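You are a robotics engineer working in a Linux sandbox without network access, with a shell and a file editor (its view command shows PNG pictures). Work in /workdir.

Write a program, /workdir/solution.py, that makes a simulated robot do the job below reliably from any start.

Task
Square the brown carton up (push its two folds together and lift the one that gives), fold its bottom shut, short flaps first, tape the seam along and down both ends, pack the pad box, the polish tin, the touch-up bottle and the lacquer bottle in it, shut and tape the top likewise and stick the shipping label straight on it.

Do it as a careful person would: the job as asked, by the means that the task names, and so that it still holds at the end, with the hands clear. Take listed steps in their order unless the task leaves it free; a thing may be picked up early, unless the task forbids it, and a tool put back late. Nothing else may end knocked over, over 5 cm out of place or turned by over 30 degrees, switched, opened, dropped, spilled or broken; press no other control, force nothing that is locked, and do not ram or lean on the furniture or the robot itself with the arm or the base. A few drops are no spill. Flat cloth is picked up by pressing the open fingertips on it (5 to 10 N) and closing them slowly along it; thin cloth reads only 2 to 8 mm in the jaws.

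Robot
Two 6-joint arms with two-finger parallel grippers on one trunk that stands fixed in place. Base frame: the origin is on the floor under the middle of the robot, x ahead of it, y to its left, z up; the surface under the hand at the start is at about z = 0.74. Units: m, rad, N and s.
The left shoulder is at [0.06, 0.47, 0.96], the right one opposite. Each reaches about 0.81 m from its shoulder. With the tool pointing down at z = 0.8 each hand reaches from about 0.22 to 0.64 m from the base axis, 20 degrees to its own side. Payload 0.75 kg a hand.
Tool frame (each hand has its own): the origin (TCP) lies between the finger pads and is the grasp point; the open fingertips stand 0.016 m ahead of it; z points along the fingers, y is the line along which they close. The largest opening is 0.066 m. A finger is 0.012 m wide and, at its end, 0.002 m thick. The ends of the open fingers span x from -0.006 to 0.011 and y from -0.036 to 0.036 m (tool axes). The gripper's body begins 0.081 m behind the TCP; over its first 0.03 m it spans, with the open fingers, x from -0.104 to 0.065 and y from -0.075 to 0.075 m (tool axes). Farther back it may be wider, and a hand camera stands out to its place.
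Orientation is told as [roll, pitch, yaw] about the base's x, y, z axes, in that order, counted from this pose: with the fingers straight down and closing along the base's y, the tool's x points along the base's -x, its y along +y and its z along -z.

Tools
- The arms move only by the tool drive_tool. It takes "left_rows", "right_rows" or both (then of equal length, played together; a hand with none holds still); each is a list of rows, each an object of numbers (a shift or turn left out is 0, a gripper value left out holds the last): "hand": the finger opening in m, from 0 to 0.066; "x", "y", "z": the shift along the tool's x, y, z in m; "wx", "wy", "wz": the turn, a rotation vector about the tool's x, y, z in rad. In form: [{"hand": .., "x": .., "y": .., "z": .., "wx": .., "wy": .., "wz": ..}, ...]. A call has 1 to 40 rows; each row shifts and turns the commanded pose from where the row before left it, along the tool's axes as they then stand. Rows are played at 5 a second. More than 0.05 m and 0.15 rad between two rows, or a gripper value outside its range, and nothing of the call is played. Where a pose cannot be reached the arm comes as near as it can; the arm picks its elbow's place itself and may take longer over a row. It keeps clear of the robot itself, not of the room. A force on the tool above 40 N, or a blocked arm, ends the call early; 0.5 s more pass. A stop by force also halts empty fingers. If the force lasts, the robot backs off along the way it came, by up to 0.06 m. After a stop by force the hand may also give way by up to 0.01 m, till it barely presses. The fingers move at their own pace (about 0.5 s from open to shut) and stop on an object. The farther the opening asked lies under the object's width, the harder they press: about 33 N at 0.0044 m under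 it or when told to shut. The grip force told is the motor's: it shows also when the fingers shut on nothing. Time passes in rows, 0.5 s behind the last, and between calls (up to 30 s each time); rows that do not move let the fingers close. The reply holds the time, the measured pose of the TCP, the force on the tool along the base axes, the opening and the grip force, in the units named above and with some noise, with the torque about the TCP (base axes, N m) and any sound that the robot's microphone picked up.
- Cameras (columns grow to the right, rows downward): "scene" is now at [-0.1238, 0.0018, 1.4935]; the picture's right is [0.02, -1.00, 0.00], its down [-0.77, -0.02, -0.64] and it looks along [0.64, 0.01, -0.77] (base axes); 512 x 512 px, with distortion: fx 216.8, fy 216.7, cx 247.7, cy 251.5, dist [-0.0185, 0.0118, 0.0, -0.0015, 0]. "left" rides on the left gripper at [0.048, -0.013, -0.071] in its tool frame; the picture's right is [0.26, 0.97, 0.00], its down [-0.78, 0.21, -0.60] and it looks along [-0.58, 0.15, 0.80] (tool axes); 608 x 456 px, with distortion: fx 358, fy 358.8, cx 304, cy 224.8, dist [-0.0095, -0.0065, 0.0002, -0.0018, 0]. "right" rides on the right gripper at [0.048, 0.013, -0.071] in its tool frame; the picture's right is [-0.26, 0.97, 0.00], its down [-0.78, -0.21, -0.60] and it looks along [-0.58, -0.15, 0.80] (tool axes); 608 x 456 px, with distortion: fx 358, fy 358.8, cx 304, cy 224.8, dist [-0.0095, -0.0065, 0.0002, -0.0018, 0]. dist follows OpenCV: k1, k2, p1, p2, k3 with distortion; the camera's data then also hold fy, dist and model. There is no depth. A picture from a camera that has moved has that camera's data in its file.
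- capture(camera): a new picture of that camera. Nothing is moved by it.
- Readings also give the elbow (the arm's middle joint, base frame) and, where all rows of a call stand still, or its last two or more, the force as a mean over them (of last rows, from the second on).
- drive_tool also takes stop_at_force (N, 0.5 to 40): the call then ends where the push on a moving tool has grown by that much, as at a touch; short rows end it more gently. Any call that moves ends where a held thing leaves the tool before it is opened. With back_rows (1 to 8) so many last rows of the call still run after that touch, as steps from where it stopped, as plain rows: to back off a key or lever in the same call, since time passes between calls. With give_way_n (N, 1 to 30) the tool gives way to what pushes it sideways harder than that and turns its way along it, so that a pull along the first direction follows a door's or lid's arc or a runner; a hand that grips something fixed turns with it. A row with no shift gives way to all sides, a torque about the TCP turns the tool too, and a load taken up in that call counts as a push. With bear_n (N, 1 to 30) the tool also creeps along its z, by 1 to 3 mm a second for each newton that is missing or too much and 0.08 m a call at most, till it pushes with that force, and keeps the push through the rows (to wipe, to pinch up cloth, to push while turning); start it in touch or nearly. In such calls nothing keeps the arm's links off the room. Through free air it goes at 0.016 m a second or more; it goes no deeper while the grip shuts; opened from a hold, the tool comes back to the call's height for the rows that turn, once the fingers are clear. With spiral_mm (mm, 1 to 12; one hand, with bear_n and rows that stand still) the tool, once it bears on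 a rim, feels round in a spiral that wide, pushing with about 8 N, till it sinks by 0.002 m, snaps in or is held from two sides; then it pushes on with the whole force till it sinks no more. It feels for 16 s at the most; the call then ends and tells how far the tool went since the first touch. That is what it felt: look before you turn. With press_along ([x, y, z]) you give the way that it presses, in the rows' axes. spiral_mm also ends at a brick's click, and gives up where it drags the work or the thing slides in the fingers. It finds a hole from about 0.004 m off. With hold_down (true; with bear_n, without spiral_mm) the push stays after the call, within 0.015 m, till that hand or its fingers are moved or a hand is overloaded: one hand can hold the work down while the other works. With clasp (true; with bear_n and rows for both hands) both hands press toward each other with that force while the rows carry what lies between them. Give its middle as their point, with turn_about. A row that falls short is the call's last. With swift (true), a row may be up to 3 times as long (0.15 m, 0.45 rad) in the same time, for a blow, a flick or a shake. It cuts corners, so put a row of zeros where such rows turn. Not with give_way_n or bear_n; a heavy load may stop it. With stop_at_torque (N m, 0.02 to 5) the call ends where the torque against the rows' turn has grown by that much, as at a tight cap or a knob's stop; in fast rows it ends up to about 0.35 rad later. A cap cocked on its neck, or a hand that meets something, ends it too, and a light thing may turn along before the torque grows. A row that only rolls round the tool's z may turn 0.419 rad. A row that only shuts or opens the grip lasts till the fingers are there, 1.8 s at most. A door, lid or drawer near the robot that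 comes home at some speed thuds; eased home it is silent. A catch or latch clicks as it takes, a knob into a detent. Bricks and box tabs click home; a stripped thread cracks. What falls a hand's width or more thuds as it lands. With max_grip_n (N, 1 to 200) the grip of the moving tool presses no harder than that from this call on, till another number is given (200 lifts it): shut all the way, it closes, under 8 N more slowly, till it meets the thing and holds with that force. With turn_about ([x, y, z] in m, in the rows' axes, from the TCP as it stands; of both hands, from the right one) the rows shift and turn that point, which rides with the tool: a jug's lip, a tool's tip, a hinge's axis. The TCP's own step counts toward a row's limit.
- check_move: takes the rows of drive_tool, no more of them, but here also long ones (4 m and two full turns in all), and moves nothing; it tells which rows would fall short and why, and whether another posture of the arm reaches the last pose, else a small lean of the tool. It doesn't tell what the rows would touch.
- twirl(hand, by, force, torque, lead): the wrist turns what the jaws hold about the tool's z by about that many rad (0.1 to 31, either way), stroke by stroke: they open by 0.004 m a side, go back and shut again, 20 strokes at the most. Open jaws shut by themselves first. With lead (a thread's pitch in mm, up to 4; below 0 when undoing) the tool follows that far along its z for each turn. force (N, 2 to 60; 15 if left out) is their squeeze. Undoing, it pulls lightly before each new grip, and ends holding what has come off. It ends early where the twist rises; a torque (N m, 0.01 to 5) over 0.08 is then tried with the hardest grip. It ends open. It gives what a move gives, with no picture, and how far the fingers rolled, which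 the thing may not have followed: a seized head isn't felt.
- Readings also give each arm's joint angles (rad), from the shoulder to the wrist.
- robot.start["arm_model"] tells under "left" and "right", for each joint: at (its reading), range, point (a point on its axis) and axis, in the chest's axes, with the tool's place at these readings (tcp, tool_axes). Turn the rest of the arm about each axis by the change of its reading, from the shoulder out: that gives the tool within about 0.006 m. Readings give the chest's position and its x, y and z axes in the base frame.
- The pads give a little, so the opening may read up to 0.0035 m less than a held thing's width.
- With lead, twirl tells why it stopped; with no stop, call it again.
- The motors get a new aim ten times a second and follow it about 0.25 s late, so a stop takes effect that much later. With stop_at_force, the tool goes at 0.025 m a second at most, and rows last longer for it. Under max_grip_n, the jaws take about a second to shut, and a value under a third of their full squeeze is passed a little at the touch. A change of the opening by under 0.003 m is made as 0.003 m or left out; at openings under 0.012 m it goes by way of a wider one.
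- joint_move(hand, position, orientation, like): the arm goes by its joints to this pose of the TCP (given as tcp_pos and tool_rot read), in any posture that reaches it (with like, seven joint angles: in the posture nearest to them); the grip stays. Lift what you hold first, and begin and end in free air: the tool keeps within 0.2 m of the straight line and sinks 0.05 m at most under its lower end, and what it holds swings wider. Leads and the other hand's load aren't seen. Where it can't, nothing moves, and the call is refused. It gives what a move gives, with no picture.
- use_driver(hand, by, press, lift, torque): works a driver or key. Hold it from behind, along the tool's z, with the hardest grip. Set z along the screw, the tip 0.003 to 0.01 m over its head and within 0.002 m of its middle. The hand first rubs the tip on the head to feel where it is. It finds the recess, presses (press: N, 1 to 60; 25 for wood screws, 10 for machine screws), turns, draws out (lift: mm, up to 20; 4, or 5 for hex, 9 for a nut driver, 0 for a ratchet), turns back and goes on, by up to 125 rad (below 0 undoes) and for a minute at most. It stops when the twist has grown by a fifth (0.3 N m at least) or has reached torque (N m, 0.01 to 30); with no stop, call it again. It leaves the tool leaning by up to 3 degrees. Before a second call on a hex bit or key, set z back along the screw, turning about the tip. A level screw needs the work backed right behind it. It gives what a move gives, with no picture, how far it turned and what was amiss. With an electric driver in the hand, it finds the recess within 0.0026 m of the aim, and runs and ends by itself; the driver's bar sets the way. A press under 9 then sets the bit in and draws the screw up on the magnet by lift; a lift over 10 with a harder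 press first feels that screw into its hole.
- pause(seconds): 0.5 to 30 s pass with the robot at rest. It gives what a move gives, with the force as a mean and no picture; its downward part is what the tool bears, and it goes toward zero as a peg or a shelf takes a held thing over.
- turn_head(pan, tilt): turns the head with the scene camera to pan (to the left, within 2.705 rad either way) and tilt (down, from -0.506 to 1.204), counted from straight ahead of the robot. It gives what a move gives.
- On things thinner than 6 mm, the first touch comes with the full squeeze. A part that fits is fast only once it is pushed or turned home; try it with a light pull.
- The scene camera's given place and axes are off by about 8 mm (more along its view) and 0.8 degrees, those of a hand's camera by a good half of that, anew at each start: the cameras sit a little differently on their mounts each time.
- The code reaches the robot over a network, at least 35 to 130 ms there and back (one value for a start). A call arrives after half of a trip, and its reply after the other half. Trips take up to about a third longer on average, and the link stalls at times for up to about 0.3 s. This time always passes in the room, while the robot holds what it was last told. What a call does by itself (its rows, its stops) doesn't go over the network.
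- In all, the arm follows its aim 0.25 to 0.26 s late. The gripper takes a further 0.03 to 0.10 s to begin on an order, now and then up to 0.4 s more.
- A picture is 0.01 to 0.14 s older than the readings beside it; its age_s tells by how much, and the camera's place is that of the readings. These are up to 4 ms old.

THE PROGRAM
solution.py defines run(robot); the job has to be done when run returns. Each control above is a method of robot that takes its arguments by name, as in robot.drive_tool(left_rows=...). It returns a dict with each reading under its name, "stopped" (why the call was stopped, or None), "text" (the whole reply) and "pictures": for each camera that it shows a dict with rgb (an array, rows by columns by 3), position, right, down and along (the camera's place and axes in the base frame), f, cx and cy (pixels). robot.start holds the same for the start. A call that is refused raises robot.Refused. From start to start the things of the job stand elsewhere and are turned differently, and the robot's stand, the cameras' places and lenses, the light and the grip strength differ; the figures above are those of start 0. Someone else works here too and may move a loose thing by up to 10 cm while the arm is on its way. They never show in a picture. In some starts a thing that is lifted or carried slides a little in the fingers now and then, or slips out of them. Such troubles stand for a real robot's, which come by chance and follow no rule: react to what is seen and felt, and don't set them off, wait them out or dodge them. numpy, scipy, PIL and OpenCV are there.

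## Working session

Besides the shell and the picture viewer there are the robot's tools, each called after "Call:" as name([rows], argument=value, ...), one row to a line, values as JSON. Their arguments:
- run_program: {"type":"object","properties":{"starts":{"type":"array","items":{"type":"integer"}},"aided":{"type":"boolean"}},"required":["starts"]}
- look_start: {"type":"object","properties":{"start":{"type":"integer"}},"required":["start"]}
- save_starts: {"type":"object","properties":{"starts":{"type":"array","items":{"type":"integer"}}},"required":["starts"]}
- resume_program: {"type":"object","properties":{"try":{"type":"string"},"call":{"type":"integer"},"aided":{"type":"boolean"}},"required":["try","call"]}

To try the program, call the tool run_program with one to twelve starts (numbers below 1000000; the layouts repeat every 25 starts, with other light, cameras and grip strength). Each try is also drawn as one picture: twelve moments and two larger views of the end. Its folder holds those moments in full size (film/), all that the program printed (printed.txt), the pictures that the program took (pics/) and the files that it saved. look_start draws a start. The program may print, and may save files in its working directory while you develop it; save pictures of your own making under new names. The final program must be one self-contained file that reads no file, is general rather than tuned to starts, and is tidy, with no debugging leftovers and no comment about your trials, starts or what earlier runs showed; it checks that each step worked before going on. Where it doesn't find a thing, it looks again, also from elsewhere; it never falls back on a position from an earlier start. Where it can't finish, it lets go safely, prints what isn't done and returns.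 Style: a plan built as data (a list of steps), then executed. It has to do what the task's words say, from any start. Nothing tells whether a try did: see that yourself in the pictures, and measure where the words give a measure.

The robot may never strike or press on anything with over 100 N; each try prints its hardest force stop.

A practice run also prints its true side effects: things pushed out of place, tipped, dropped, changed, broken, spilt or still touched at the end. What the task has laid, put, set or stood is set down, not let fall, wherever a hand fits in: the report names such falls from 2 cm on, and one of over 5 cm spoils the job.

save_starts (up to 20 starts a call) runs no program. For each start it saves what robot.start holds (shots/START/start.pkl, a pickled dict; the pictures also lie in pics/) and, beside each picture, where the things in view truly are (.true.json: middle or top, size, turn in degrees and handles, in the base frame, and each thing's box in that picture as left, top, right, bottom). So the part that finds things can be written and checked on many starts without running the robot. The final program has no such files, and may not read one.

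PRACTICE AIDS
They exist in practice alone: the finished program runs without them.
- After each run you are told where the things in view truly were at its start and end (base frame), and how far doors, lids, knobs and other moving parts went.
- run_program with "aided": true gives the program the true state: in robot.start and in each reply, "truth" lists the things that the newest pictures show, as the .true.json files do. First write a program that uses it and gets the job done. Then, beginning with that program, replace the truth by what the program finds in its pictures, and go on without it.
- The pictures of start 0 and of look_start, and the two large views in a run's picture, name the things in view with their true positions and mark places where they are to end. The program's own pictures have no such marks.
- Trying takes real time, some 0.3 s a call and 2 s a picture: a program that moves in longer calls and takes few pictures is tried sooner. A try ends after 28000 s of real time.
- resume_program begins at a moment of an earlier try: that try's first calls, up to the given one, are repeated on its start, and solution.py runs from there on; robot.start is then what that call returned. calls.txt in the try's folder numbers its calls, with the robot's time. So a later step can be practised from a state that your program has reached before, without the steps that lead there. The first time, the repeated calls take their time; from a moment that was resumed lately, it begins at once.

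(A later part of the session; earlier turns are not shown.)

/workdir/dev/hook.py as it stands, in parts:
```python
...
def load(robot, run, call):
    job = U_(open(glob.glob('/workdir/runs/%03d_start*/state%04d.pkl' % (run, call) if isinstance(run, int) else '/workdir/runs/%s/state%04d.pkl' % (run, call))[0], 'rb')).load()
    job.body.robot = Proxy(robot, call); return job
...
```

```bash
cd /workdir; cat dev/box.py dev/sq.py dev/vis0.py dev/cal.py dev/cal2.py; cat dev/mont.py dev/crop.py dev/lay.py
```

```text
UP=A([0,0,1.])
def corners(x,y,z): return A([[a,b_,c] for a in x for b_ in y for c in z])
HAND=np.r_[corners((-.104,-.06),(-.025,.025),(-.135,-.081)),corners((.03,.065),(-.025,.025),(-.10,-.065)),corners((-.02,.02),(-.075,.075),(-.11,-.081)),corners((-.005,.007),(-.036,.036),(.016,)),corners((-.03,.03),(-.035,.035),(-.22,))]
def clasp_pose(h,c,axis,rho,tilt,gap=0):
    d=SG[h]*unit(axis); x0=rv2R(unit(axis)*np.radians(rho))@-UP; t=np.radians(tilt)
    R=frame_zx(d*np.cos(t)+x0*np.sin(t),x0*np.cos(t)-d*np.sin(t))
    return A(c)-d*(0.103+gap+0.006*abs(np.sin(t)))-R@[0.001,0,0.016],R
def tilt_for(rho): return np.interp(rho,[0,90,180],[8,0,-8])
def turn_box(b,c0,ax0,rho0,c1,ax1,rho1,zl,F=6):
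    def both(way):
        b.play({h:rows(b,h,[(*clasp_pose(h,c,ax,r,tilt_for(r),g),0.066,SG[h]*unit(ax)*f) for c,ax,r,g,f in way]) for h in SH})
    b.play({h:swing(b,h,*clasp_pose(h,c0+0.08*UP,ax0,rho0,tilt_for(rho0),0.05),flip=False) for h in SH})
    both([(c0+UP*z,ax0,rho0,g,0) for z,g in ((0.06,0.04),(0.04,0.03),(0.02,0.02),(0,0.012),(0,0.008),(0,0.004),(0,0))]+[(c0,ax0,rho0,0,f) for f in np.linspace(1,F,5)])
    b.show('left'); b.show('right'); b.cap('scene'); b.tt('clasped')
    up0=A([c0[0],c0[1],zl]); up1=A([c1[0],c1[1],zl]); n=max(int(abs(rho1-rho0)/5),8)
    both([(c0+(up0-c0)*k,ax0,rho0,0,F) for k in np.linspace(0,1,9)[1:]]); b.cap('scene'); b.tt('lifted')
    both([(up0+(up1-up0)*k,ax0+(ax1-ax0)*k,rho0+(rho1-rho0)*k,0,F) for k in np.linspace(0,1,n+1)[1:]]); b.show('left'); b.show('right'); b.cap('scene'); b.tt('turned')
    both([(up1+(c1-up1)*k,ax1,rho1,0,F) for k in (0.2,0.4,0.6,0.75,0.87,0.95,1)]); b.cap('scene'); b.tt('down')
    both([(c1,ax1,rho1,0,f) for f in np.linspace(F,0,4)[1:]]+[(c1+UP*z,ax1,rho1,g,0) for z,g in ((0,0.006),(0,0.015),(0.02,0.03),(0.045,0.04),(0.07,0.05))]); b.cap('scene'); b.tt('free')
def azv(a): a=np.radians(a); return A([np.cos(a),np.sin(a),0])
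def fest(b,h):
    a=b.a[h]; q=b.qm(h); p=fk(h,q)[0]; J=A([np.r_[np.cross(x,p-o),x] for o,x in axes(h,q)]); tau=STIFF*(a.q-q); w=1/(STIFF*FRIC)
    return a.force+np.linalg.lstsq(J[:,:3]*w[:,None],tau*w,rcond=None)[0]
def short_pose(h,c,ax,al,r,lean,gap=0,F=0):
    d=SG[h]*ax; a=np.radians(al); l=np.radians(lean); w=d*np.sin(a)+UP*np.cos(a); n=-d*np.cos(a)+UP*np.sin(a)
    z=d*np.sin(l)-UP*np.cos(l); R=frame_zx(z,-d*np.cos(l)-UP*np.sin(l))
    t=c-d*0.1-0.003*UP+w*r+n*(0.003+gap+0.006*abs(n@R[:,0]))
    return t-R@[0.001,0,0.016],R,0.0,-n*F
def long_pose(h,c,ax,al,r,gap=0,F=0,lean=20,o=0.05):
    d=SG[h]*ax; e=SG[h]*np.cross(ax,UP); a=np.radians(al); l=np.radians(lean); w=e*np.sin(a)+UP*np.cos(a); n=-e*np.cos(a)+UP*np.sin(a)
    z=d*np.sin(l)-UP*np.cos(l); R=frame_zx(z,-d*np.cos(l)-UP*np.sin(l)); R=rv2R(np.cross(-UP,e)*np.radians(np.interp(al,[0,90],[32,15])))@R
    t=c-e*0.07+w*r+n*(0.003+gap+0.006*abs(n@R[:,0]))
    return t-R@[0.001,np.sign(e@R[:,1])*(o/2+0.002),0.016],R,o,-n*F
TG=(A([-0.193,0.033,-0.007]),D(0,-52,0)@Rz(np.pi))
def tool(p,R): return A(p)+R@TG[0],R@TG[1]
GG=A([-0.187,0.0316,-0.003])
def gun1():
    G=Rz(np.radians(2)); o=A([0.406,0.384,0.769])-G@[-.1415,.0505,0]; return o+G@GG,G@D(0,-10,0)@Rz(np.pi)
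def pick_gun(b):
    p,R=gun1()
    b.play({'left':[(q,0.05) for q,_ in swing(b,'left',p+[0,0,0.22],R)]})
    b.go('left',(p+[0,0,0.04],R),step=0.02); b.go('left',(p,R),step=0.01); b.settle('left')
    b.grip('left',0.0,max_grip_n=12); b.wait(1); b.L.trim[:]=0; b.by('left',[0,0,0.16],step=0.008); b.wait(1); b.grip('left',0.0,max_grip_n=200)
    b.L.fpt=TG[1].T@-TG[0]; b.L.load=(0.35,TG[1].T@(A([-0.11,0.04,0])-TG[0])); b.by('left',[0,0,0.12]); b.show('left'); b.cap('scene'); b.tt('gun',['red_tape_gun'])
def put_gun(b):
    p,R=gun1()
    b.play({'left':swing(b,'left',p+[0,0,0.3],R)}); b.go('left',(p+[0,0,0.145],R),step=0.02); b.L.load=None; b.L.fpt=np.zeros(3)
    b.grip('left',0.0,max_grip_n=12); b.go('left',(p+[0,0,0.002],R),step=0.008); b.show('left'); b.cap('scene'); b.tt('put',['red_tape_gun']); b.grip('left',0.05,max_grip_n=200); b.by('left',[0,0,0.15],step=0.015); b.cap('scene'); b.tt('put',['red_tape_gun'])
def long_flaps(b,c,az):
    def both(way): b.play({h:rows(b,h,[side_pose(h,c,az,*w) for w in way]) for h in SH})
    b.play({h:swing(b,h,*side_pose(h,c,az,0,0.07,0.05)[:2]) for h in SH})
    both([(0,0.055,0.03),(0,0.045,0.015),(0,0.045,0.006),(0,0.045,0.002)]); b.settle('left','right')
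    both([(a,0.045,0,min(7,a*0.4)) for a in np.linspace(0,90,25)[1:]]); b.cap('scene'); b.tt('long'); b.wait(8)
    both([(a,0.045,0,np.interp(a,[45,90],[0,7])) for a in np.linspace(90,30,13)[1:]]+[(30,0.055,0.02),(30,0.07,0.05)]); b.cap('scene'); b.tt('rest')
    for h in SH: b.a[h].trim[:]=0
def hold_pose(p,d,lean,F=0):
    l=np.radians(lean); R=frame_zx(d*np.sin(l)-UP*np.cos(l),-d*np.cos(l)-UP*np.sin(l))
    return A(p)-R@[0.008,0,0.016],R,0.066,-UP*F
def lean_R(d,lean):
    l=np.radians(lean); return frame_zx(d*np.sin(l)-UP*np.cos(l),-d*np.cos(l)-UP*np.sin(l))
def cage_pose(h,c,az,gap=0,lean=35):
    t=azv(az); n=azv(az+90); d=SG[h]*unit(t+n); R=lean_R(d,lean)
    return c-SG[h]*(t*0.103+n*0.073)+d*(0.031-gap)-R@[-0.005,0,0.016],R,0.066,np.zeros(3)
def cage(b,c0,az0,c1,az1):
    def both(way): b.play({h:rows(b,h,[cage_pose(h,*w) for w in way]) for h in SH})
    b.play({h:[(q,0.066) for q,_ in swing(b,h,*cage_pose(h,c0+0.1*UP,az0,0.06)[:2])] for h in SH})
    both([(c0+UP*z,az0,g) for z,g in ((0.075,0.055),(0.05,0.05),(0.025,0.04),(0.01,0.03),(0,0.02),(0,0.012),(0,0.006),(0,0.002))]); b.cap('scene'); b.tt('caged')
    n=int(max(abs(az1-az0)/4,np.linalg.norm(c1-c0)/0.008,2))
    both([(c0+(c1-c0)*k,az0+(az1-az0)*k,0.002) for k in np.linspace(0,1,n+1)[1:]]+[(c1,az1,0),(c1,az1,-0.001)]); b.settle('left','right'); b.show('left'); b.show('right'); b.cap('scene'); b.tt('yawed')
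    for h in SH: b.a[h].trim[:]=0
    both([(c1+UP*z,az1,g) for z,g in ((0,0.006),(0,0.015),(0.01,0.03),(0.025,0.04),(0.05,0.05),(0.075,0.055),(0.1,0.06))]); b.cap('scene'); b.tt('free')
def side_pose(h,c,az,al,r,gap=0,F=0,lean=45):
    e=SG[h]*azv(az+90); a=np.radians(al); w=e*np.sin(a)+UP*np.cos(a); n=-e*np.cos(a)+UP*np.sin(a); R=lean_R(e,lean)
    t=c-e*0.07+w*r+n*(0.003+gap+0.006*abs(n@R[:,0]))
    return t-R@[0.001,0,0.016],R,0.066,-n*F
def press_pose(c,az,s,psi,lean,dz=0,F=0):
    R=lean_R(azv(az+psi),lean); return c+azv(az)*s+UP*dz-R@[0.008,0,0.016],R,0.066,-UP*F
def gun_path(c,az,way):
    t=azv(az); return [(*tool(c+t*s+UP*dz,gunR(a,t)),None,t*ft+UP*fz) for s,dz,a,ft,fz in way]
def dense(way,step=0.005,ang=3):
    o=[]
    for u,v in zip(way,way[1:]):
        u,v=A(u,float),A(v,float); n=int(np.ceil(max(np.hypot(*(v-u)[:2])/step,abs(v-u)[2]/ang,abs(v-u)[3:].max()/1.5,1)))
        o+=[u+(v-u)*k/n for k in range(1,n+1)]
    return o
def tape(b,c,az):
    t=azv(az)
    def st(tag,cam='scene'):
        p,R=b.at('left'); r=p+R@b.L.fpt-c; print(tag,'roller s,n,z',np.round([r@t,r@azv(az+90),r[2]],4),end=' '); b.show('left'); b.cap(cam,tag); b.tt(tag,['red_tape_gun'])
    cur=[(-0.15,0.03,100,0,0)]
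    def gun(*way):
        b.play({'left':rows(b,'left',gun_path(c,az,dense(cur+list(way))))}); cur[0]=way[-1]
    b.play({'left':swing(b,'left',*tool(c-t*0.1+azv(az+90)*0.17+UP*0.07,gunR(80,t)))}); b.go('left',tool(c-t*0.15+azv(az+90)*0.08+UP*0.06,gunR(100,t)),gun_path(c,az,cur)[0][:2])
    gun((-0.135,-0.045,100,0,0)); b.settle('left'); st('near')
    b.play({'right':[(q,0.066) for q,_ in swing(b,'right',*press_pose(c,az,0.06,30,30,0.06)[:2])]})
    b.play({'right':rows(b,'right',[press_pose(c,az,0.06,30,30,z,np.interp(z,[0,0.04],[20,0])) for z in np.linspace(0.055,0,12)])}); b.show('right'); st('held')
    gun((-0.115,-0.045,100,0,0),(-0.115,-0.045,100,4,0)); st('pressed')
    gun((-0.115,-0.012,100,4,1),(-0.115,-0.004,100,0,1),(-0.117,0.017,100,0,1),(-0.095,0.017,100,1,0),(-0.092,0.012,100,0,-7),(-0.08,0.012,100,1,-8)); st('on top')
    b.play({'right':rows(b,'right',[press_pose(c,az,0.06,30,30,z,f) for z,f in ((0,14),(0,7),(0,0),(0.01,0),(0.03,0))])})
    away=press_pose(c-azv(az+90)*0.16,az,-0.03,30,30,0.05)[:2]; b.go('right',away); st('left alone')
    gun((0.0,0.012,65,1,-8),(0.088,0.012,43,1,-8)); st('far')
    b.go('right',press_pose(c,az,-0.05,30,30,0.04)[:2]); b.play({'right':rows(b,'right',[press_pose(c,az,-0.05,30,30,z,f) for z,f in ((0.025,0),(0.012,0),(0.005,0),(0,0),(0,5),(0,10),(0,15))])}); st('held')
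    gun((0.1,0.012,43,1,-5),(0.112,0.010,43,2,0),(0.123,0.006,43,2,0),(0.123,-0.02,43,0,-1),(0.115,-0.02,43,-4,-1),(0.115,-0.045,43,-4,-1)); st('down')
    gun((0.115,-0.045,58,-4,0)); st('cut')
    gun((0.115,-0.045,58,0,0),(0.135,-0.04,58,0,0),(0.135,0.03,58,0,0))
    b.play({'right':rows(b,'right',[press_pose(c,az,-0.05,30,30,z,f) for z,f in ((0,7),(0,0),(0.01,0),(0.03,0))])}); b.go('right',away); st('done')
def flip_box(b,c,ax,zl=0.88,F=5):
    tl=lambda r: np.interp(r,[0,70,110,180],[8,0,0,-25])
    def both(way): b.play({h:rows(b,h,[(*clasp_pose(h,A([c[0],c[1],z]),ax,r,tl(r),g),0.066,SG[h]*ax*f) for z,r,g,f in way]) for h in SH})
    z0=0.826; z1=0.74+0.9145-z0
    b.play({h:swing(b,h,*clasp_pose(h,A([c[0],c[1],z0+0.12]),ax,180,-25,0.04)) for h in SH})
    both([(z0+z,180,g,0) for z,g in ((0.09,0.04),(0.06,0.04),(0.04,0.03),(0.02,0.02),(0,0.012),(0,0.008),(0,0.004),(0,0))]+[(z0,180,0,f) for f in np.linspace(1,F,5)])
    b.show('left'); b.show('right'); b.cap('scene'); b.tt('clasped')
    both([(z,180,0,F) for z in np.linspace(z0,zl,8)[1:]]); b.cap('scene'); b.tt('lifted')
    both([(zl,r,0,F) for r in np.linspace(180,90,19)[1:]]); b.cap('scene'); b.tt('half')
    both([(zl,r,0,F) for r in np.linspace(90,0,19)[1:]]); b.show('left'); b.show('right'); b.cap('scene'); b.tt('turned')
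    both([(zl+(z1-zl)*k,0,0,F) for k in (0.2,0.4,0.6,0.75,0.87,0.95,1)]); b.cap('scene'); b.tt('down')
    both([(z1,0,0,f) for f in np.linspace(F,0,4)[1:]]+[(z1+z,0,g,0) for z,g in ((0,0.006),(0,0.015),(0.02,0.03),(0.045,0.04),(0.07,0.05),(0.1,0.05),(0.13,0.05))]); b.cap('scene'); b.tt('free')
X=0.363; TIP=A([-0.005,0,0.016]); M=0.35
def W(v): return A([X,v[0],v[1]])
def V(v): return A([0,v[0],v[1]])
def geo(sB,th,psi=0,dL=0.0,dR=0.0,rest=2,F=None,out=0,more=1.0,eL=None,eR=None):
    eL=eL or np.interp(th,[25,70],[70,43]); RL=D(0,eL-90,-90); e=eR or np.interp(th,[8,40],[65,90]); RR=D(0,e-90,90); e=np.radians(e)
    t,ps=np.radians([th,psi]); f=t-ps; B=A([sB,0.743]); Aa=B+0.2*A([np.cos(ps),np.sin(ps)]); w=A([-np.cos(f),np.sin(f)]); n=A([np.sin(f),np.cos(f)]); C=B+0.14*w
    c=C-[0.003,-0.0005]; r=c-dR*A([-np.cos(e),np.sin(e)])-[out,0]
    l=Aa+dL*w+0.003*n if dL else A([Aa[0]+0.003,0.739+0.012*np.cos(np.radians(eL))])
    d=unit(l-c); lever=max((0.2*np.sin(t)*(0.14-dL))/np.linalg.norm(l-c),1e-3)
    if F is None: F=(M/lever+more)*np.clip((th-rest)/42,0,1)
    return (W(l)-RL@TIP,RL,None,-F*V(d)),(W(r)-RR@TIP,RR,None,F*V(d))
def sweep(b,states,tag):
    b.play({'left':rows(b,'left',[s[0] for s in states]),'right':rows(b,'right',[s[1] for s in states])}); b.show('left'); b.show('right'); b.cap('scene',tag); b.tt(tag)
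class Cam:
    def __init__(s,pic):
        s.rgb=pic['rgb']; s.p=A(pic['position'],float); M=np.c_[pic['right'],pic['down'],pic['along']]
        U,_,V=np.linalg.svd(M); s.R=U@V; s.f=A([pic['f'],pic['fy']]); s.c=A([pic['cx'],pic['cy']]); s.dist=A(pic['dist'],float)
        s.K=A([[s.f[0],0,s.c[0]],[0,s.f[1],s.c[1]],[0,0,1]])
    def proj(s,P,p=None,R=None):
        p=s.p if p is None else p; R=s.R if R is None else R
        X=(A(P,float)-p)@R; z=np.maximum(X[...,2],1e-3); x=np.clip(X[...,0]/z,-3,3); y=np.clip(X[...,1]/z,-3,3); r=np.minimum(x*x+y*y,2.5)
        k1,k2,p1,p2,k3=s.dist; g=1+k1*r+k2*r*r
        return np.stack([x*g+2*p1*x*y+p2*(r+2*x*x),y*g+p1*(r+2*y*y)+2*p2*x*y],-1)*s.f+s.c
    def ray(s,uv):
        n=cv2.undistortPoints(A(uv,float).reshape(-1,1,2),s.K,s.dist).reshape(-1,2); return np.c_[n,np.ones(len(n))]@s.R.T
    def onz(s,uv,z):
        d=s.ray(uv); return s.p+d*((z-s.p[2])/d[:,2])[:,None]
def loadall(f):
    o=[];f=open(f,'rb')
    while 1:
        try:o.append(pickle.load(f))
        except EOFError: return o
import glob
def caps(n,st=''): return [pickle.load(open(f,'rb')) for f in sorted(glob.glob(glob.glob('/workdir/runs/%03d_start%s*'%(n,st))[0]+'/cap*.pkl'))]
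np.set_printoptions(suppress=True,linewidth=200)
CAL1={'left':(np.radians([-0.2,-0.1,0.5,0.2,-0.9,-3.2]),np.radians([-0.1,0.2,0.6]),A([-2,-2,8])*1e-3),'right':(np.radians([1.0,0.1,-0.3,-2.9,-0.2,-1.5]),np.radians([-0.5,0.6,0.1]),A([2,-2,-2])*1e-3)}
def calcam(d,CAL=CAL1):
    c=Cam(d['pic']); h=d['cam']
    if h=='scene': return c
    pt,Rt=pose(d['rep'],h); q0=q6(d['rep'],h); q=min([ik(h,pt,Rt),ik(h,pt,Rt,True)],key=lambda q:abs(q-q0).max()); dq,dr,dp=CAL[h]; p,R=fk(h,q+dq)
    c.p=p+R@(Rt.T@(c.p-pt)+dp); c.R=R@Rt.T@c.R@rv2R(dr); c.tcp=(p,R); return c
def rect(c,o,u,v,nu,nv,res,grid=0.01):
    U,V=np.meshgrid(np.arange(nu)*res,np.arange(nv)*res); P=A(o)+U[...,None]*A(u)+V[...,None]*A(v); uv=c.proj(P).astype(np.float32)
    im=cv2.remap(np.ascontiguousarray(c.rgb[:,:,::-1]),uv[...,0],uv[...,1],cv2.INTER_CUBIC); im=(255*(im/255.)**0.7).astype(np.uint8)
    g=round(grid/res)
    for i in range(0,nu,g):
        for j in range(0,nv,g): cv2.circle(im,(i,j),1 if i%(5*g) or j%(5*g) else 2,(0,255,255) if i%(5*g) or j%(5*g) else (255,0,0),-1)
    return im
exec(open('/workdir/dev/kin.py').read()); exec(open('/workdir/dev/vis0.py').read())
from scipy.optimize import least_squares
from scipy.ndimage import map_coordinates
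def calib_run(n,st):
    C=caps(n,st); t={x['name']:x for d in C for x in d['truth']}
    yaw=np.radians(t['brown carton inside']['yaw']+90)
    bw=A(t['brown carton back wall']['centre']); lw=A(t['brown carton left wall']['centre'])
    a=A(t['brown carton back bottom flap']['centre']); c=A(t['brown carton back top flap']['centre'])
    yaw=np.arctan2(*(c-a)[[1,0]]); 
    O=((bw+Rz(yaw)@[0,.1,0])+(lw-Rz(yaw)@[0,.07,0]))/2; O[2]=0.74
    W=lambda P:A(P)@Rz(yaw).T+O
    # groups of alternative 3D edges (outermost wins), outward dir
    E=[]
    for s in(1,-1):
        E.append(([( [s*.121,-.19,z],[s*.121,-.01,z]) for z in(.0125,.0095)]+[([s*.1175,-.19,.004],[s*.1175,-.01,.001])],[s,0,0],'sil'))
        E.append(([( [s*.121,.01,z],[s*.121,.13,z]) for z in(.0,.003)]+[([s*.1175,.01,.0118],[s*.1175,.13,.0075])],[s,0,0],'sil'))
        E.append(([([s*.06,.0015,.011],[s*.11,.0015,.011])],[0,1,0],'slit'))
    E.append(([([-.04,-.2,z],[.04,-.2,z]) for z in(.005,.0125)],[0,-1,0],'sil'))
    E.append(([([-.04,.14,z],[.04,.14,z]) for z in(.0,.007)],[0,1,0],'sil'))
    out=[]
    for d in C:
        cam=Cam(d['pic']); im=cv2.GaussianBlur(cam.rgb.astype(np.float32),(0,0),0.8); br=(im[...,0]-im[...,2])/(im.sum(-1)+30)*3; lum=im.mean(-1)
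        dark=(lum<75)&(br<0.25); dark=cv2.morphologyEx(dark.astype(np.uint8),cv2.MORPH_OPEN,np.ones((11,11))); dark=cv2.dilate(dark,np.ones((9,9)))
        x=np.zeros(6); piv=O
        def P(x): R=rv2R(x[:3]); return cam.p+x[3:],R@cam.R
        for rng in(45,30,16,8,5,4):
            p,R=P(x); pts=[];nr=[];tg=[]
            for alts,o,kind in E:
                m=24 if kind=='sil' and abs(o[0]) else 12
                T=np.linspace(0,1,m)[:,None]; Q=A([W(A(a)+(A(b)-A(a))*T) for a,b in alts])
                U=cam.proj(Q,p,R); tn=U[0,-1]-U[0,0]; nn=unit([-tn[1],tn[0]])
                if nn@(cam.proj(Q[0,0]+Rz(yaw)@A(o)*0.002,p,R)-U[0,0])<0: nn=-nn
                k=np.argmax(U@nn,0); Q=Q[k,np.arange(m)]; U=U[k,np.arange(m)]
                s=np.arange(-rng,rng+.1,0.5)
                for q,u in zip(Q,U):
                    S=u+s[:,None]*nn
                    if not(3<u[0]<lum.shape[1]-4 and 3<u[1]<lum.shape[0]-4): continue
                    if kind=='sil':
                        g=-np.gradient(map_coordinates(br,S.T[::-1],order=1,mode='nearest')); th=0.02
                    else:
                        v=map_coordinates(lum,S.T[::-1],order=1,mode='nearest'); g=cv2.GaussianBlur((v.max()-v)[None],(0,0),2)[0]; th=30
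                    i=np.argmax(g)
                    if g[i]<th or i in(0,len(s)-1): continue
                    v=S[i]; vi=np.clip(v.astype(int),0,A(lum.shape[::-1])-1)
                    if dark[vi[1],vi[0]]: continue
                    pts.append(q);nr.append(nn);tg.append(v)
            pts,nr,tg=A(pts),A(nr),A(tg)
            f=lambda x:np.r_[((cam.proj(pts,*P(x))-tg)*nr).sum(1),x[:3]/0.06*rng/4,x[3:]/0.012*rng/4]
            r=least_squares(f,x,loss='cauchy',f_scale=max(rng/6,0.7),x_scale=[.01]*3+[.003]*3); x=r.x
        res=r.fun[:-6]; p,R=P(x)
        out.append(dict(cam=d['cam'],rep=d['rep'],p0=cam.p,R0=cam.R,p=p,R=R,n=int((abs(res)<1.5).sum()),N=len(res),pts=pts[abs(res)<2],nr=nr[abs(res)<2],tg=tg[abs(res)<2],c=cam))
    return out
if __name__=='__main__':
  for st in(1,2):
    o=calib_run(8,st); pickle.dump([{k:v for k,v in x.items() if k!='c'}|dict(intr=(x['c'].f,x['c'].c,x['c'].dist)) for x in o],open('/tmp/cal%d.pkl'%st,'wb'))
    for x in o[:8]+o[23:30]:
        h=x['cam']
        if h=='scene': print(np.round((x['p']-x['p0'])*1000),np.round(np.degrees(R2rv(x['R']@x['R0'].T)),1),x['n']); continue
        pt,Rt=pose(x['rep'],h); dR=x['R']@x['R0'].T; tcp=x['p']+dR@(pt-x['p0'])
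        print(h[0],np.round(q6(x['rep'],h),1),'tcp err',np.round((tcp-pt)*1000),'rot base',np.round(np.degrees(R2rv(dR)),1),'tool',np.round(np.degrees(Rt.T@R2rv(dR)),1),x['n'],x['N'])
exec(open('/workdir/dev/kin.py').read()); exec(open('/workdir/dev/vis0.py').read())
from scipy.optimize import least_squares
def axes(h,q):
    s=SG[h]; p,R,e,w=fk(h,q,True); Ra=Rz(s*q[0]); Rf=Ra@Ry(q[1]+q[2]); R4=Rf@Rz(s*q[3])
    return [(SH[h],A([0,0,s])),(SH[h],Ra[:,1]),(e,Ra[:,1]),(w,s*Rf[:,2]),(w,R4[:,1]),(w,s*R[:,2])]
def grav(h,q):
    p,R,e,w=fk(h,q,True); ms=[(0.8,SH[h]+(e-SH[h])*0.68,1),(0.32,e+(w-e)*0.35,2),(0.41,e+(w-e)*0.8,3),(0.12,w+R[:,2]*0.045,4),(0.6,w+R[:,2]*0.105-R[:,0]*0.015,5)]
    return A([sum(np.cross(c-o,[0,0,-9.81*m])@a for m,c,k in ms if k>=j) for j,(o,a) in enumerate(axes(h,q))])
if __name__=='__main__':
 for st in(1,2):
  D_=pickle.load(open('/tmp/cal%d.pkl'%st,'rb'))
  for h in('left','right'):
    V=[x for x in D_ if x['cam']==h and x['n']>0.85*x['N'] and x['n']>60]
    for x in V:
        c=Cam.__new__(Cam); c.f,c.c,c.dist=x['intr']; x['c']=c
        pt,Rt=pose(x['rep'],h); x['q']=ik(h,pt,Rt); x['cp']=Rt.T@(x['p0']-pt); x['cR']=Rt.T@x['R0']; x['g']=grav(h,x['q'])
    def model(x,th,mode):
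        q=x['q']+th[:6]
        if mode>=1: q=q+np.r_[0,th[12:17]]*x['g']
        if mode>=2: q=q+np.r_[0,th[17:22]]*np.tanh(x['g']/0.03)
        p,R=fk(h,q)
        if mode>=3: Rb=rv2R(th[22:25]); p=SH[h]+Rb@(p-SH[h])+th[25:28]; R=Rb@R
        return p+R@(x['cp']+th[9:12]),R@x['cR']@rv2R(th[6:9])
    for mode,n in((0,12),(1,17),(2,22),(3,28)):
        sg=np.r_[[.05]*6,[.01]*3,[.004]*3,.01,.01,.05,.05,.2,[.02]*5,[.02]*3,[.01]*3][:n]
        f=lambda th:np.concatenate([((x['c'].proj(x['pts'],*model(x,th,mode))-x['tg'])*x['nr']).sum(1) for x in V]+[th/sg*2])
        r=least_squares(f,np.zeros(n),loss='soft_l1',x_scale=sg); th=r.x
        print(st,h,len(V),mode,'med',np.round(np.median(abs(r.fun)),2),'rms',np.round(r.fun.std(),2),'dq',np.round(np.degrees(th[:6]),1),'cam',np.round(np.degrees(th[6:9]),1),np.round(th[9:12]*1e3),'flex',np.round(np.degrees(th[12:17]),1),'play',np.round(np.degrees(th[17:22]),1),np.round(np.degrees(th[22:25]),1),np.round(th[25:]*1e3))
import sys,pickle,glob,cv2,numpy as np
run=glob.glob('/workdir/runs/%03d_*'%int(sys.argv[1]))[0]
sc=float(sys.argv[2]); cols=int(sys.argv[3])
fs=sorted(glob.glob(run+'/cap*.pkl'))
idx=[int(a) for a in sys.argv[4:]] or range(len(fs))
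ims=[]
for i in idx:
    d=pickle.load(open(fs[i],'rb')); im=np.ascontiguousarray(d['pic']['rgb'][:,:,::-1])
    if d['cam']!='scene': im=cv2.rotate(im,cv2.ROTATE_180)
    else: im=cv2.resize(im[130:358,96:400],(608,456),interpolation=cv2.INTER_CUBIC)
    im=cv2.resize(im,None,fx=sc,fy=sc,interpolation=cv2.INTER_AREA if sc<1 else cv2.INTER_CUBIC)
    cv2.putText(im,'%d %s %s'%(i,d['cam'][0],d['tag']),(4,14),0,0.45,(0,255,255),1); ims.append(im)
while len(ims)%cols: ims.append(ims[0]*0)
cv2.imwrite('/tmp/m.png',np.vstack([np.hstack(ims[i:i+cols]) for i in range(0,len(ims),cols)]))
import sys,pickle,glob,cv2,numpy as np
# crop.py RUN x0 y0 x1 y1 scale cols idx..  (coords in the 180-rotated hand picture)
run=glob.glob('/workdir/runs/%03d_*'%int(sys.argv[1]))[0]
x0,y0,x1,y1=map(int,sys.argv[2:6]); sc=float(sys.argv[6]); cols=int(sys.argv[7])
fs=sorted(glob.glob(run+'/cap*.pkl')); ims=[]
for i in [int(a) for a in sys.argv[8:]] or range(len(fs)):
    d=pickle.load(open(fs[i],'rb')); im=np.ascontiguousarray(d['pic']['rgb'][:,:,::-1])
    if d['cam']!='scene': im=cv2.rotate(im,cv2.ROTATE_180)
    im=cv2.resize(im[y0:y1,x0:x1],None,fx=sc,fy=sc,interpolation=cv2.INTER_CUBIC)
    cv2.putText(im,'%d %s %s'%(i,d['cam'][0],d['tag']),(4,14),0,0.45,(0,255,255),1); ims.append(im)
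while len(ims)%cols: ims.append(ims[0]*0)
cv2.imwrite('/tmp/m.png',np.vstack([np.hstack(ims[i:i+cols]) for i in range(0,len(ims),cols)]))
import json,glob,numpy as np,cv2
def lay(s):
    o={}
    for c in ('left','right','scene'):
        d=json.load(open('/workdir/shots/%d/pics/000_%s.true.json'%(s,c)))
        for v in d.values():
            if isinstance(v,list):
                for x in v: o[x['name']]=x
    return o
if __name__=='__main__':
    ims=[]
    for s in range(25):
        o=lay(s); im=np.full((210,345,3),255,np.uint8)
        P=lambda x,y:(int((0.65-y)*300),int((0.85-x)*300))
        def box(c,yaw,x0,x1,y0,y1,col):
            a=np.radians(yaw); R=np.array([[np.cos(a),-np.sin(a)],[np.sin(a),np.cos(a)]])
            cv2.fillPoly(im,[np.array([P(*(c[:2]+R@p)) for p in ([x0,y0],[x1,y0],[x1,y1],[x0,y1])])],col)
        for x in np.arange(.2,.81,.1): cv2.line(im,P(x,.65),P(x,-.5),(230,230,230))
        for y in np.arange(-.5,.61,.1): cv2.line(im,P(.15,y),P(.85,y),(230,230,230) if abs(y)>.01 else (150,150,150))
        for n,x in o.items():
            if 'size' not in x or 'centre' not in x: continue
            c=np.array(x['centre']); a,b=x['size'][0]/2,x['size'][1]/2
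            if n=='brown carton': box(c,x['yaw'],-.1,.24,-.121,.121,(120,180,220))
            elif n=='red tape gun': box(c,x['yaw'],-.153,-.02,-.029,-.009,(0,0,255)); box(c,x['yaw'],-.02,.09,-.05,.062,(0,140,255)); box(c,x['yaw'],.09,.153,-.062,-.025,(0,140,255))
            else: box(c,x['yaw'],-a,a,-b,b,{'pad box':(0,220,220),'polish tin':(160,160,0),'touch-up bottle':(0,0,200),'lacquer bottle':(200,0,200),'shipping label':(0,200,0)}.get(n,(60,60,60)))
        cv2.putText(im,str(s),(3,14),0,.5,0); cv2.rectangle(im,(0,0),(344,209),0); ims.append(im)
    cv2.imwrite('/tmp/m.png',np.vstack([np.hstack(ims[i:i+5]) for i in range(0,25,5)]))
```

View /workdir/start0/pics/000_scene.png

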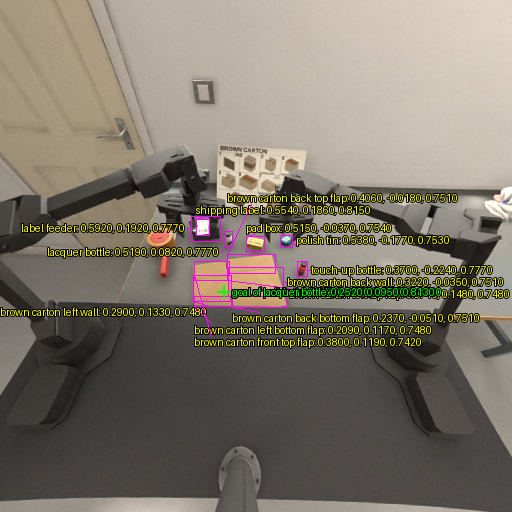

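```bash
cd /workdir; python dev/lay.py; cat shots/1/pics/000_scene.true.json | python -c "
import json,sys
d=json.load(sys.stdin)
for k,v in d.items():
    if isinstance(v,list):
        for x in v: print(x)
    else: print(k,v)
"; cat runs/058_start1/printed.txt | tail -20
```

```text
time_s 0.0
{'name': 'brown carton', 'centre': [0.363, 0.145, 0.742], 'size': [0.2, 0.101, 0.004], 'yaw': -90.0, 'tilt': 0, 'foot_top_z': [0.74, 0.743]}
{'name': 'pad box', 'centre': [0.604, 0.056, 0.754], 'size': [0.07, 0.042, 0.028], 'yaw': 46.0, 'tilt': 0, 'foot_top_z': [0.74, 0.768], 'box': [244, 230, 260, 245]}
{'name': 'brown carton inside', 'top': [0.318, 0.145, 0.813], 'size': [0.188, 0.128], 'yaw': -90.0}
{'name': 'polish tin', 'centre': [0.437, -0.235, 0.753], 'size': [0.052, 0.052, 0.026], 'yaw': 12.0, 'tilt': 0, 'foot_top_z': [0.74, 0.766], 'box': [309, 261, 322, 274]}
{'name': 'touch-up bottle', 'centre': [0.598, -0.302, 0.777], 'size': [0.03, 0.029, 0.074], 'yaw': -30.0, 'tilt': 0, 'foot_top_z': [0.74, 0.814], 'box': [322, 232, 332, 246]}
{'name': 'lacquer bottle', 'centre': [0.612, -0.198, 0.777], 'size': [0.03, 0.029, 0.074], 'yaw': -174.0, 'tilt': 0, 'foot_top_z': [0.74, 0.814], 'box': [300, 228, 308, 242]}
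{'name': 'shipping label', 'centre': [0.576, 0.24, 0.815], 'size': [0.076, 0.09, 0.0], 'yaw': -90.0, 'tilt': 0, 'foot_top_z': [0.814, 0.816], 'box': [203, 223, 219, 237]}
{'name': 'brown carton back wall', 'centre': [0.363, 0.005, 0.751], 'moves': 'turns', 'axis': [-1.0, 0.0, 0.0], 'pivot': [0.363, -0.095, 0.749], 'now': 178.0, 'shut_open': [90.0, 0.0], 'box': [234, 267, 284, 291]}
{'name': 'brown carton back bottom flap', 'centre': [0.277, 0.005, 0.751], 'handles': [[0.249, -0.027, 0.751]], 'moves': 'turns', 'axis': [0.0, -1.0, 0.0], 'pivot': [0.312, 0.005, 0.751], 'now': 0.0, 'shut_open': [90.0, 0.0], 'box': [234, 287, 284, 307]}
{'name': 'brown carton left bottom flap', 'centre': [0.28, 0.175, 0.748], 'handles': [[0.253, 0.153, 0.749]], 'moves': 'turns', 'axis': [0.0, -1.0, 0.03], 'pivot': [0.316, 0.175, 0.748], 'now': 0.0, 'shut_open': [90.0, 0.0], 'box': [199, 285, 234, 303]}
{'name': 'brown carton back top flap', 'centre': [0.449, 0.005, 0.751], 'handles': [[0.477, 0.005, 0.751]], 'moves': 'turns', 'axis': [0.0, 1.0, 0.0], 'pivot': [0.414, 0.005, 0.751], 'now': 0.0, 'shut_open': [90.0, 0.0], 'box': [239, 256, 283, 271]}
{'name': 'brown carton left wall', 'centre': [0.363, 0.175, 0.748], 'moves': 'turns', 'axis': [-1.0, 0.0, 0.0], 'pivot': [0.363, 0.105, 0.749], 'now': 2.0, 'shut_open': [90.0, 0.0], 'box': [201, 267, 238, 286]}
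{'name': 'brown carton front bottom flap', 'centre': [0.277, 0.145, 0.742], 'handles': [[0.249, 0.177, 0.742]], 'moves': 'turns', 'axis': [0.0, 1.0, 0.0], 'pivot': [0.312, 0.145, 0.742], 'now': 0.0, 'shut_open': [90.0, 0.0], 'box': [199, 289, 248, 306]}
{'name': 'brown carton left top flap', 'centre': [0.445, 0.175, 0.748], 'handles': [[0.473, 0.175, 0.748]], 'moves': 'turns', 'axis': [0.0, 1.0, -0.03], 'pivot': [0.41, 0.175, 0.748], 'now': 0.0, 'shut_open': [90.0, 0.0], 'box': [207, 255, 239, 268]}
{'name': 'brown carton front top flap', 'centre': [0.449, 0.145, 0.742], 'handles': [[0.477, 0.145, 0.742]], 'moves': 'turns', 'axis': [0.0, -1.0, 0.0], 'pivot': [0.414, 0.145, 0.742], 'now': 0.0, 'shut_open': [90.0, 0.0]}
{'name': 'red tape gun', 'centre': [0.406, 0.384, 0.769], 'size': [0.307, 0.125, 0.058], 'yaw': 2.0, 'tilt': 0, 'foot_top_z': [0.74, 0.798], 'handles': [[0.314, 0.364, 0.769]], 'box': [160, 234, 196, 296]}
  T#199  ft=-50 kt=-47 lw=88 in [0.344, 0.024, 0.748] y-135 c [0.395, -0.027, 0.792] y-135 t90 | miss [-2  0  2] [0 1 1]
Traceback (most recent call last):
  File "solution.py", line 909, in run
    side, facing, lean = best_grasp(job, g, job.places[g.name], (10, 20, 30, 40, 50, 55)); print(g.name, 'stage', side, facing.yaw, lean, time.time() - t0)
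    ^^^^^^^^^^^^^^^^^^
TypeError: cannot unpack non-iterable NoneType object
```

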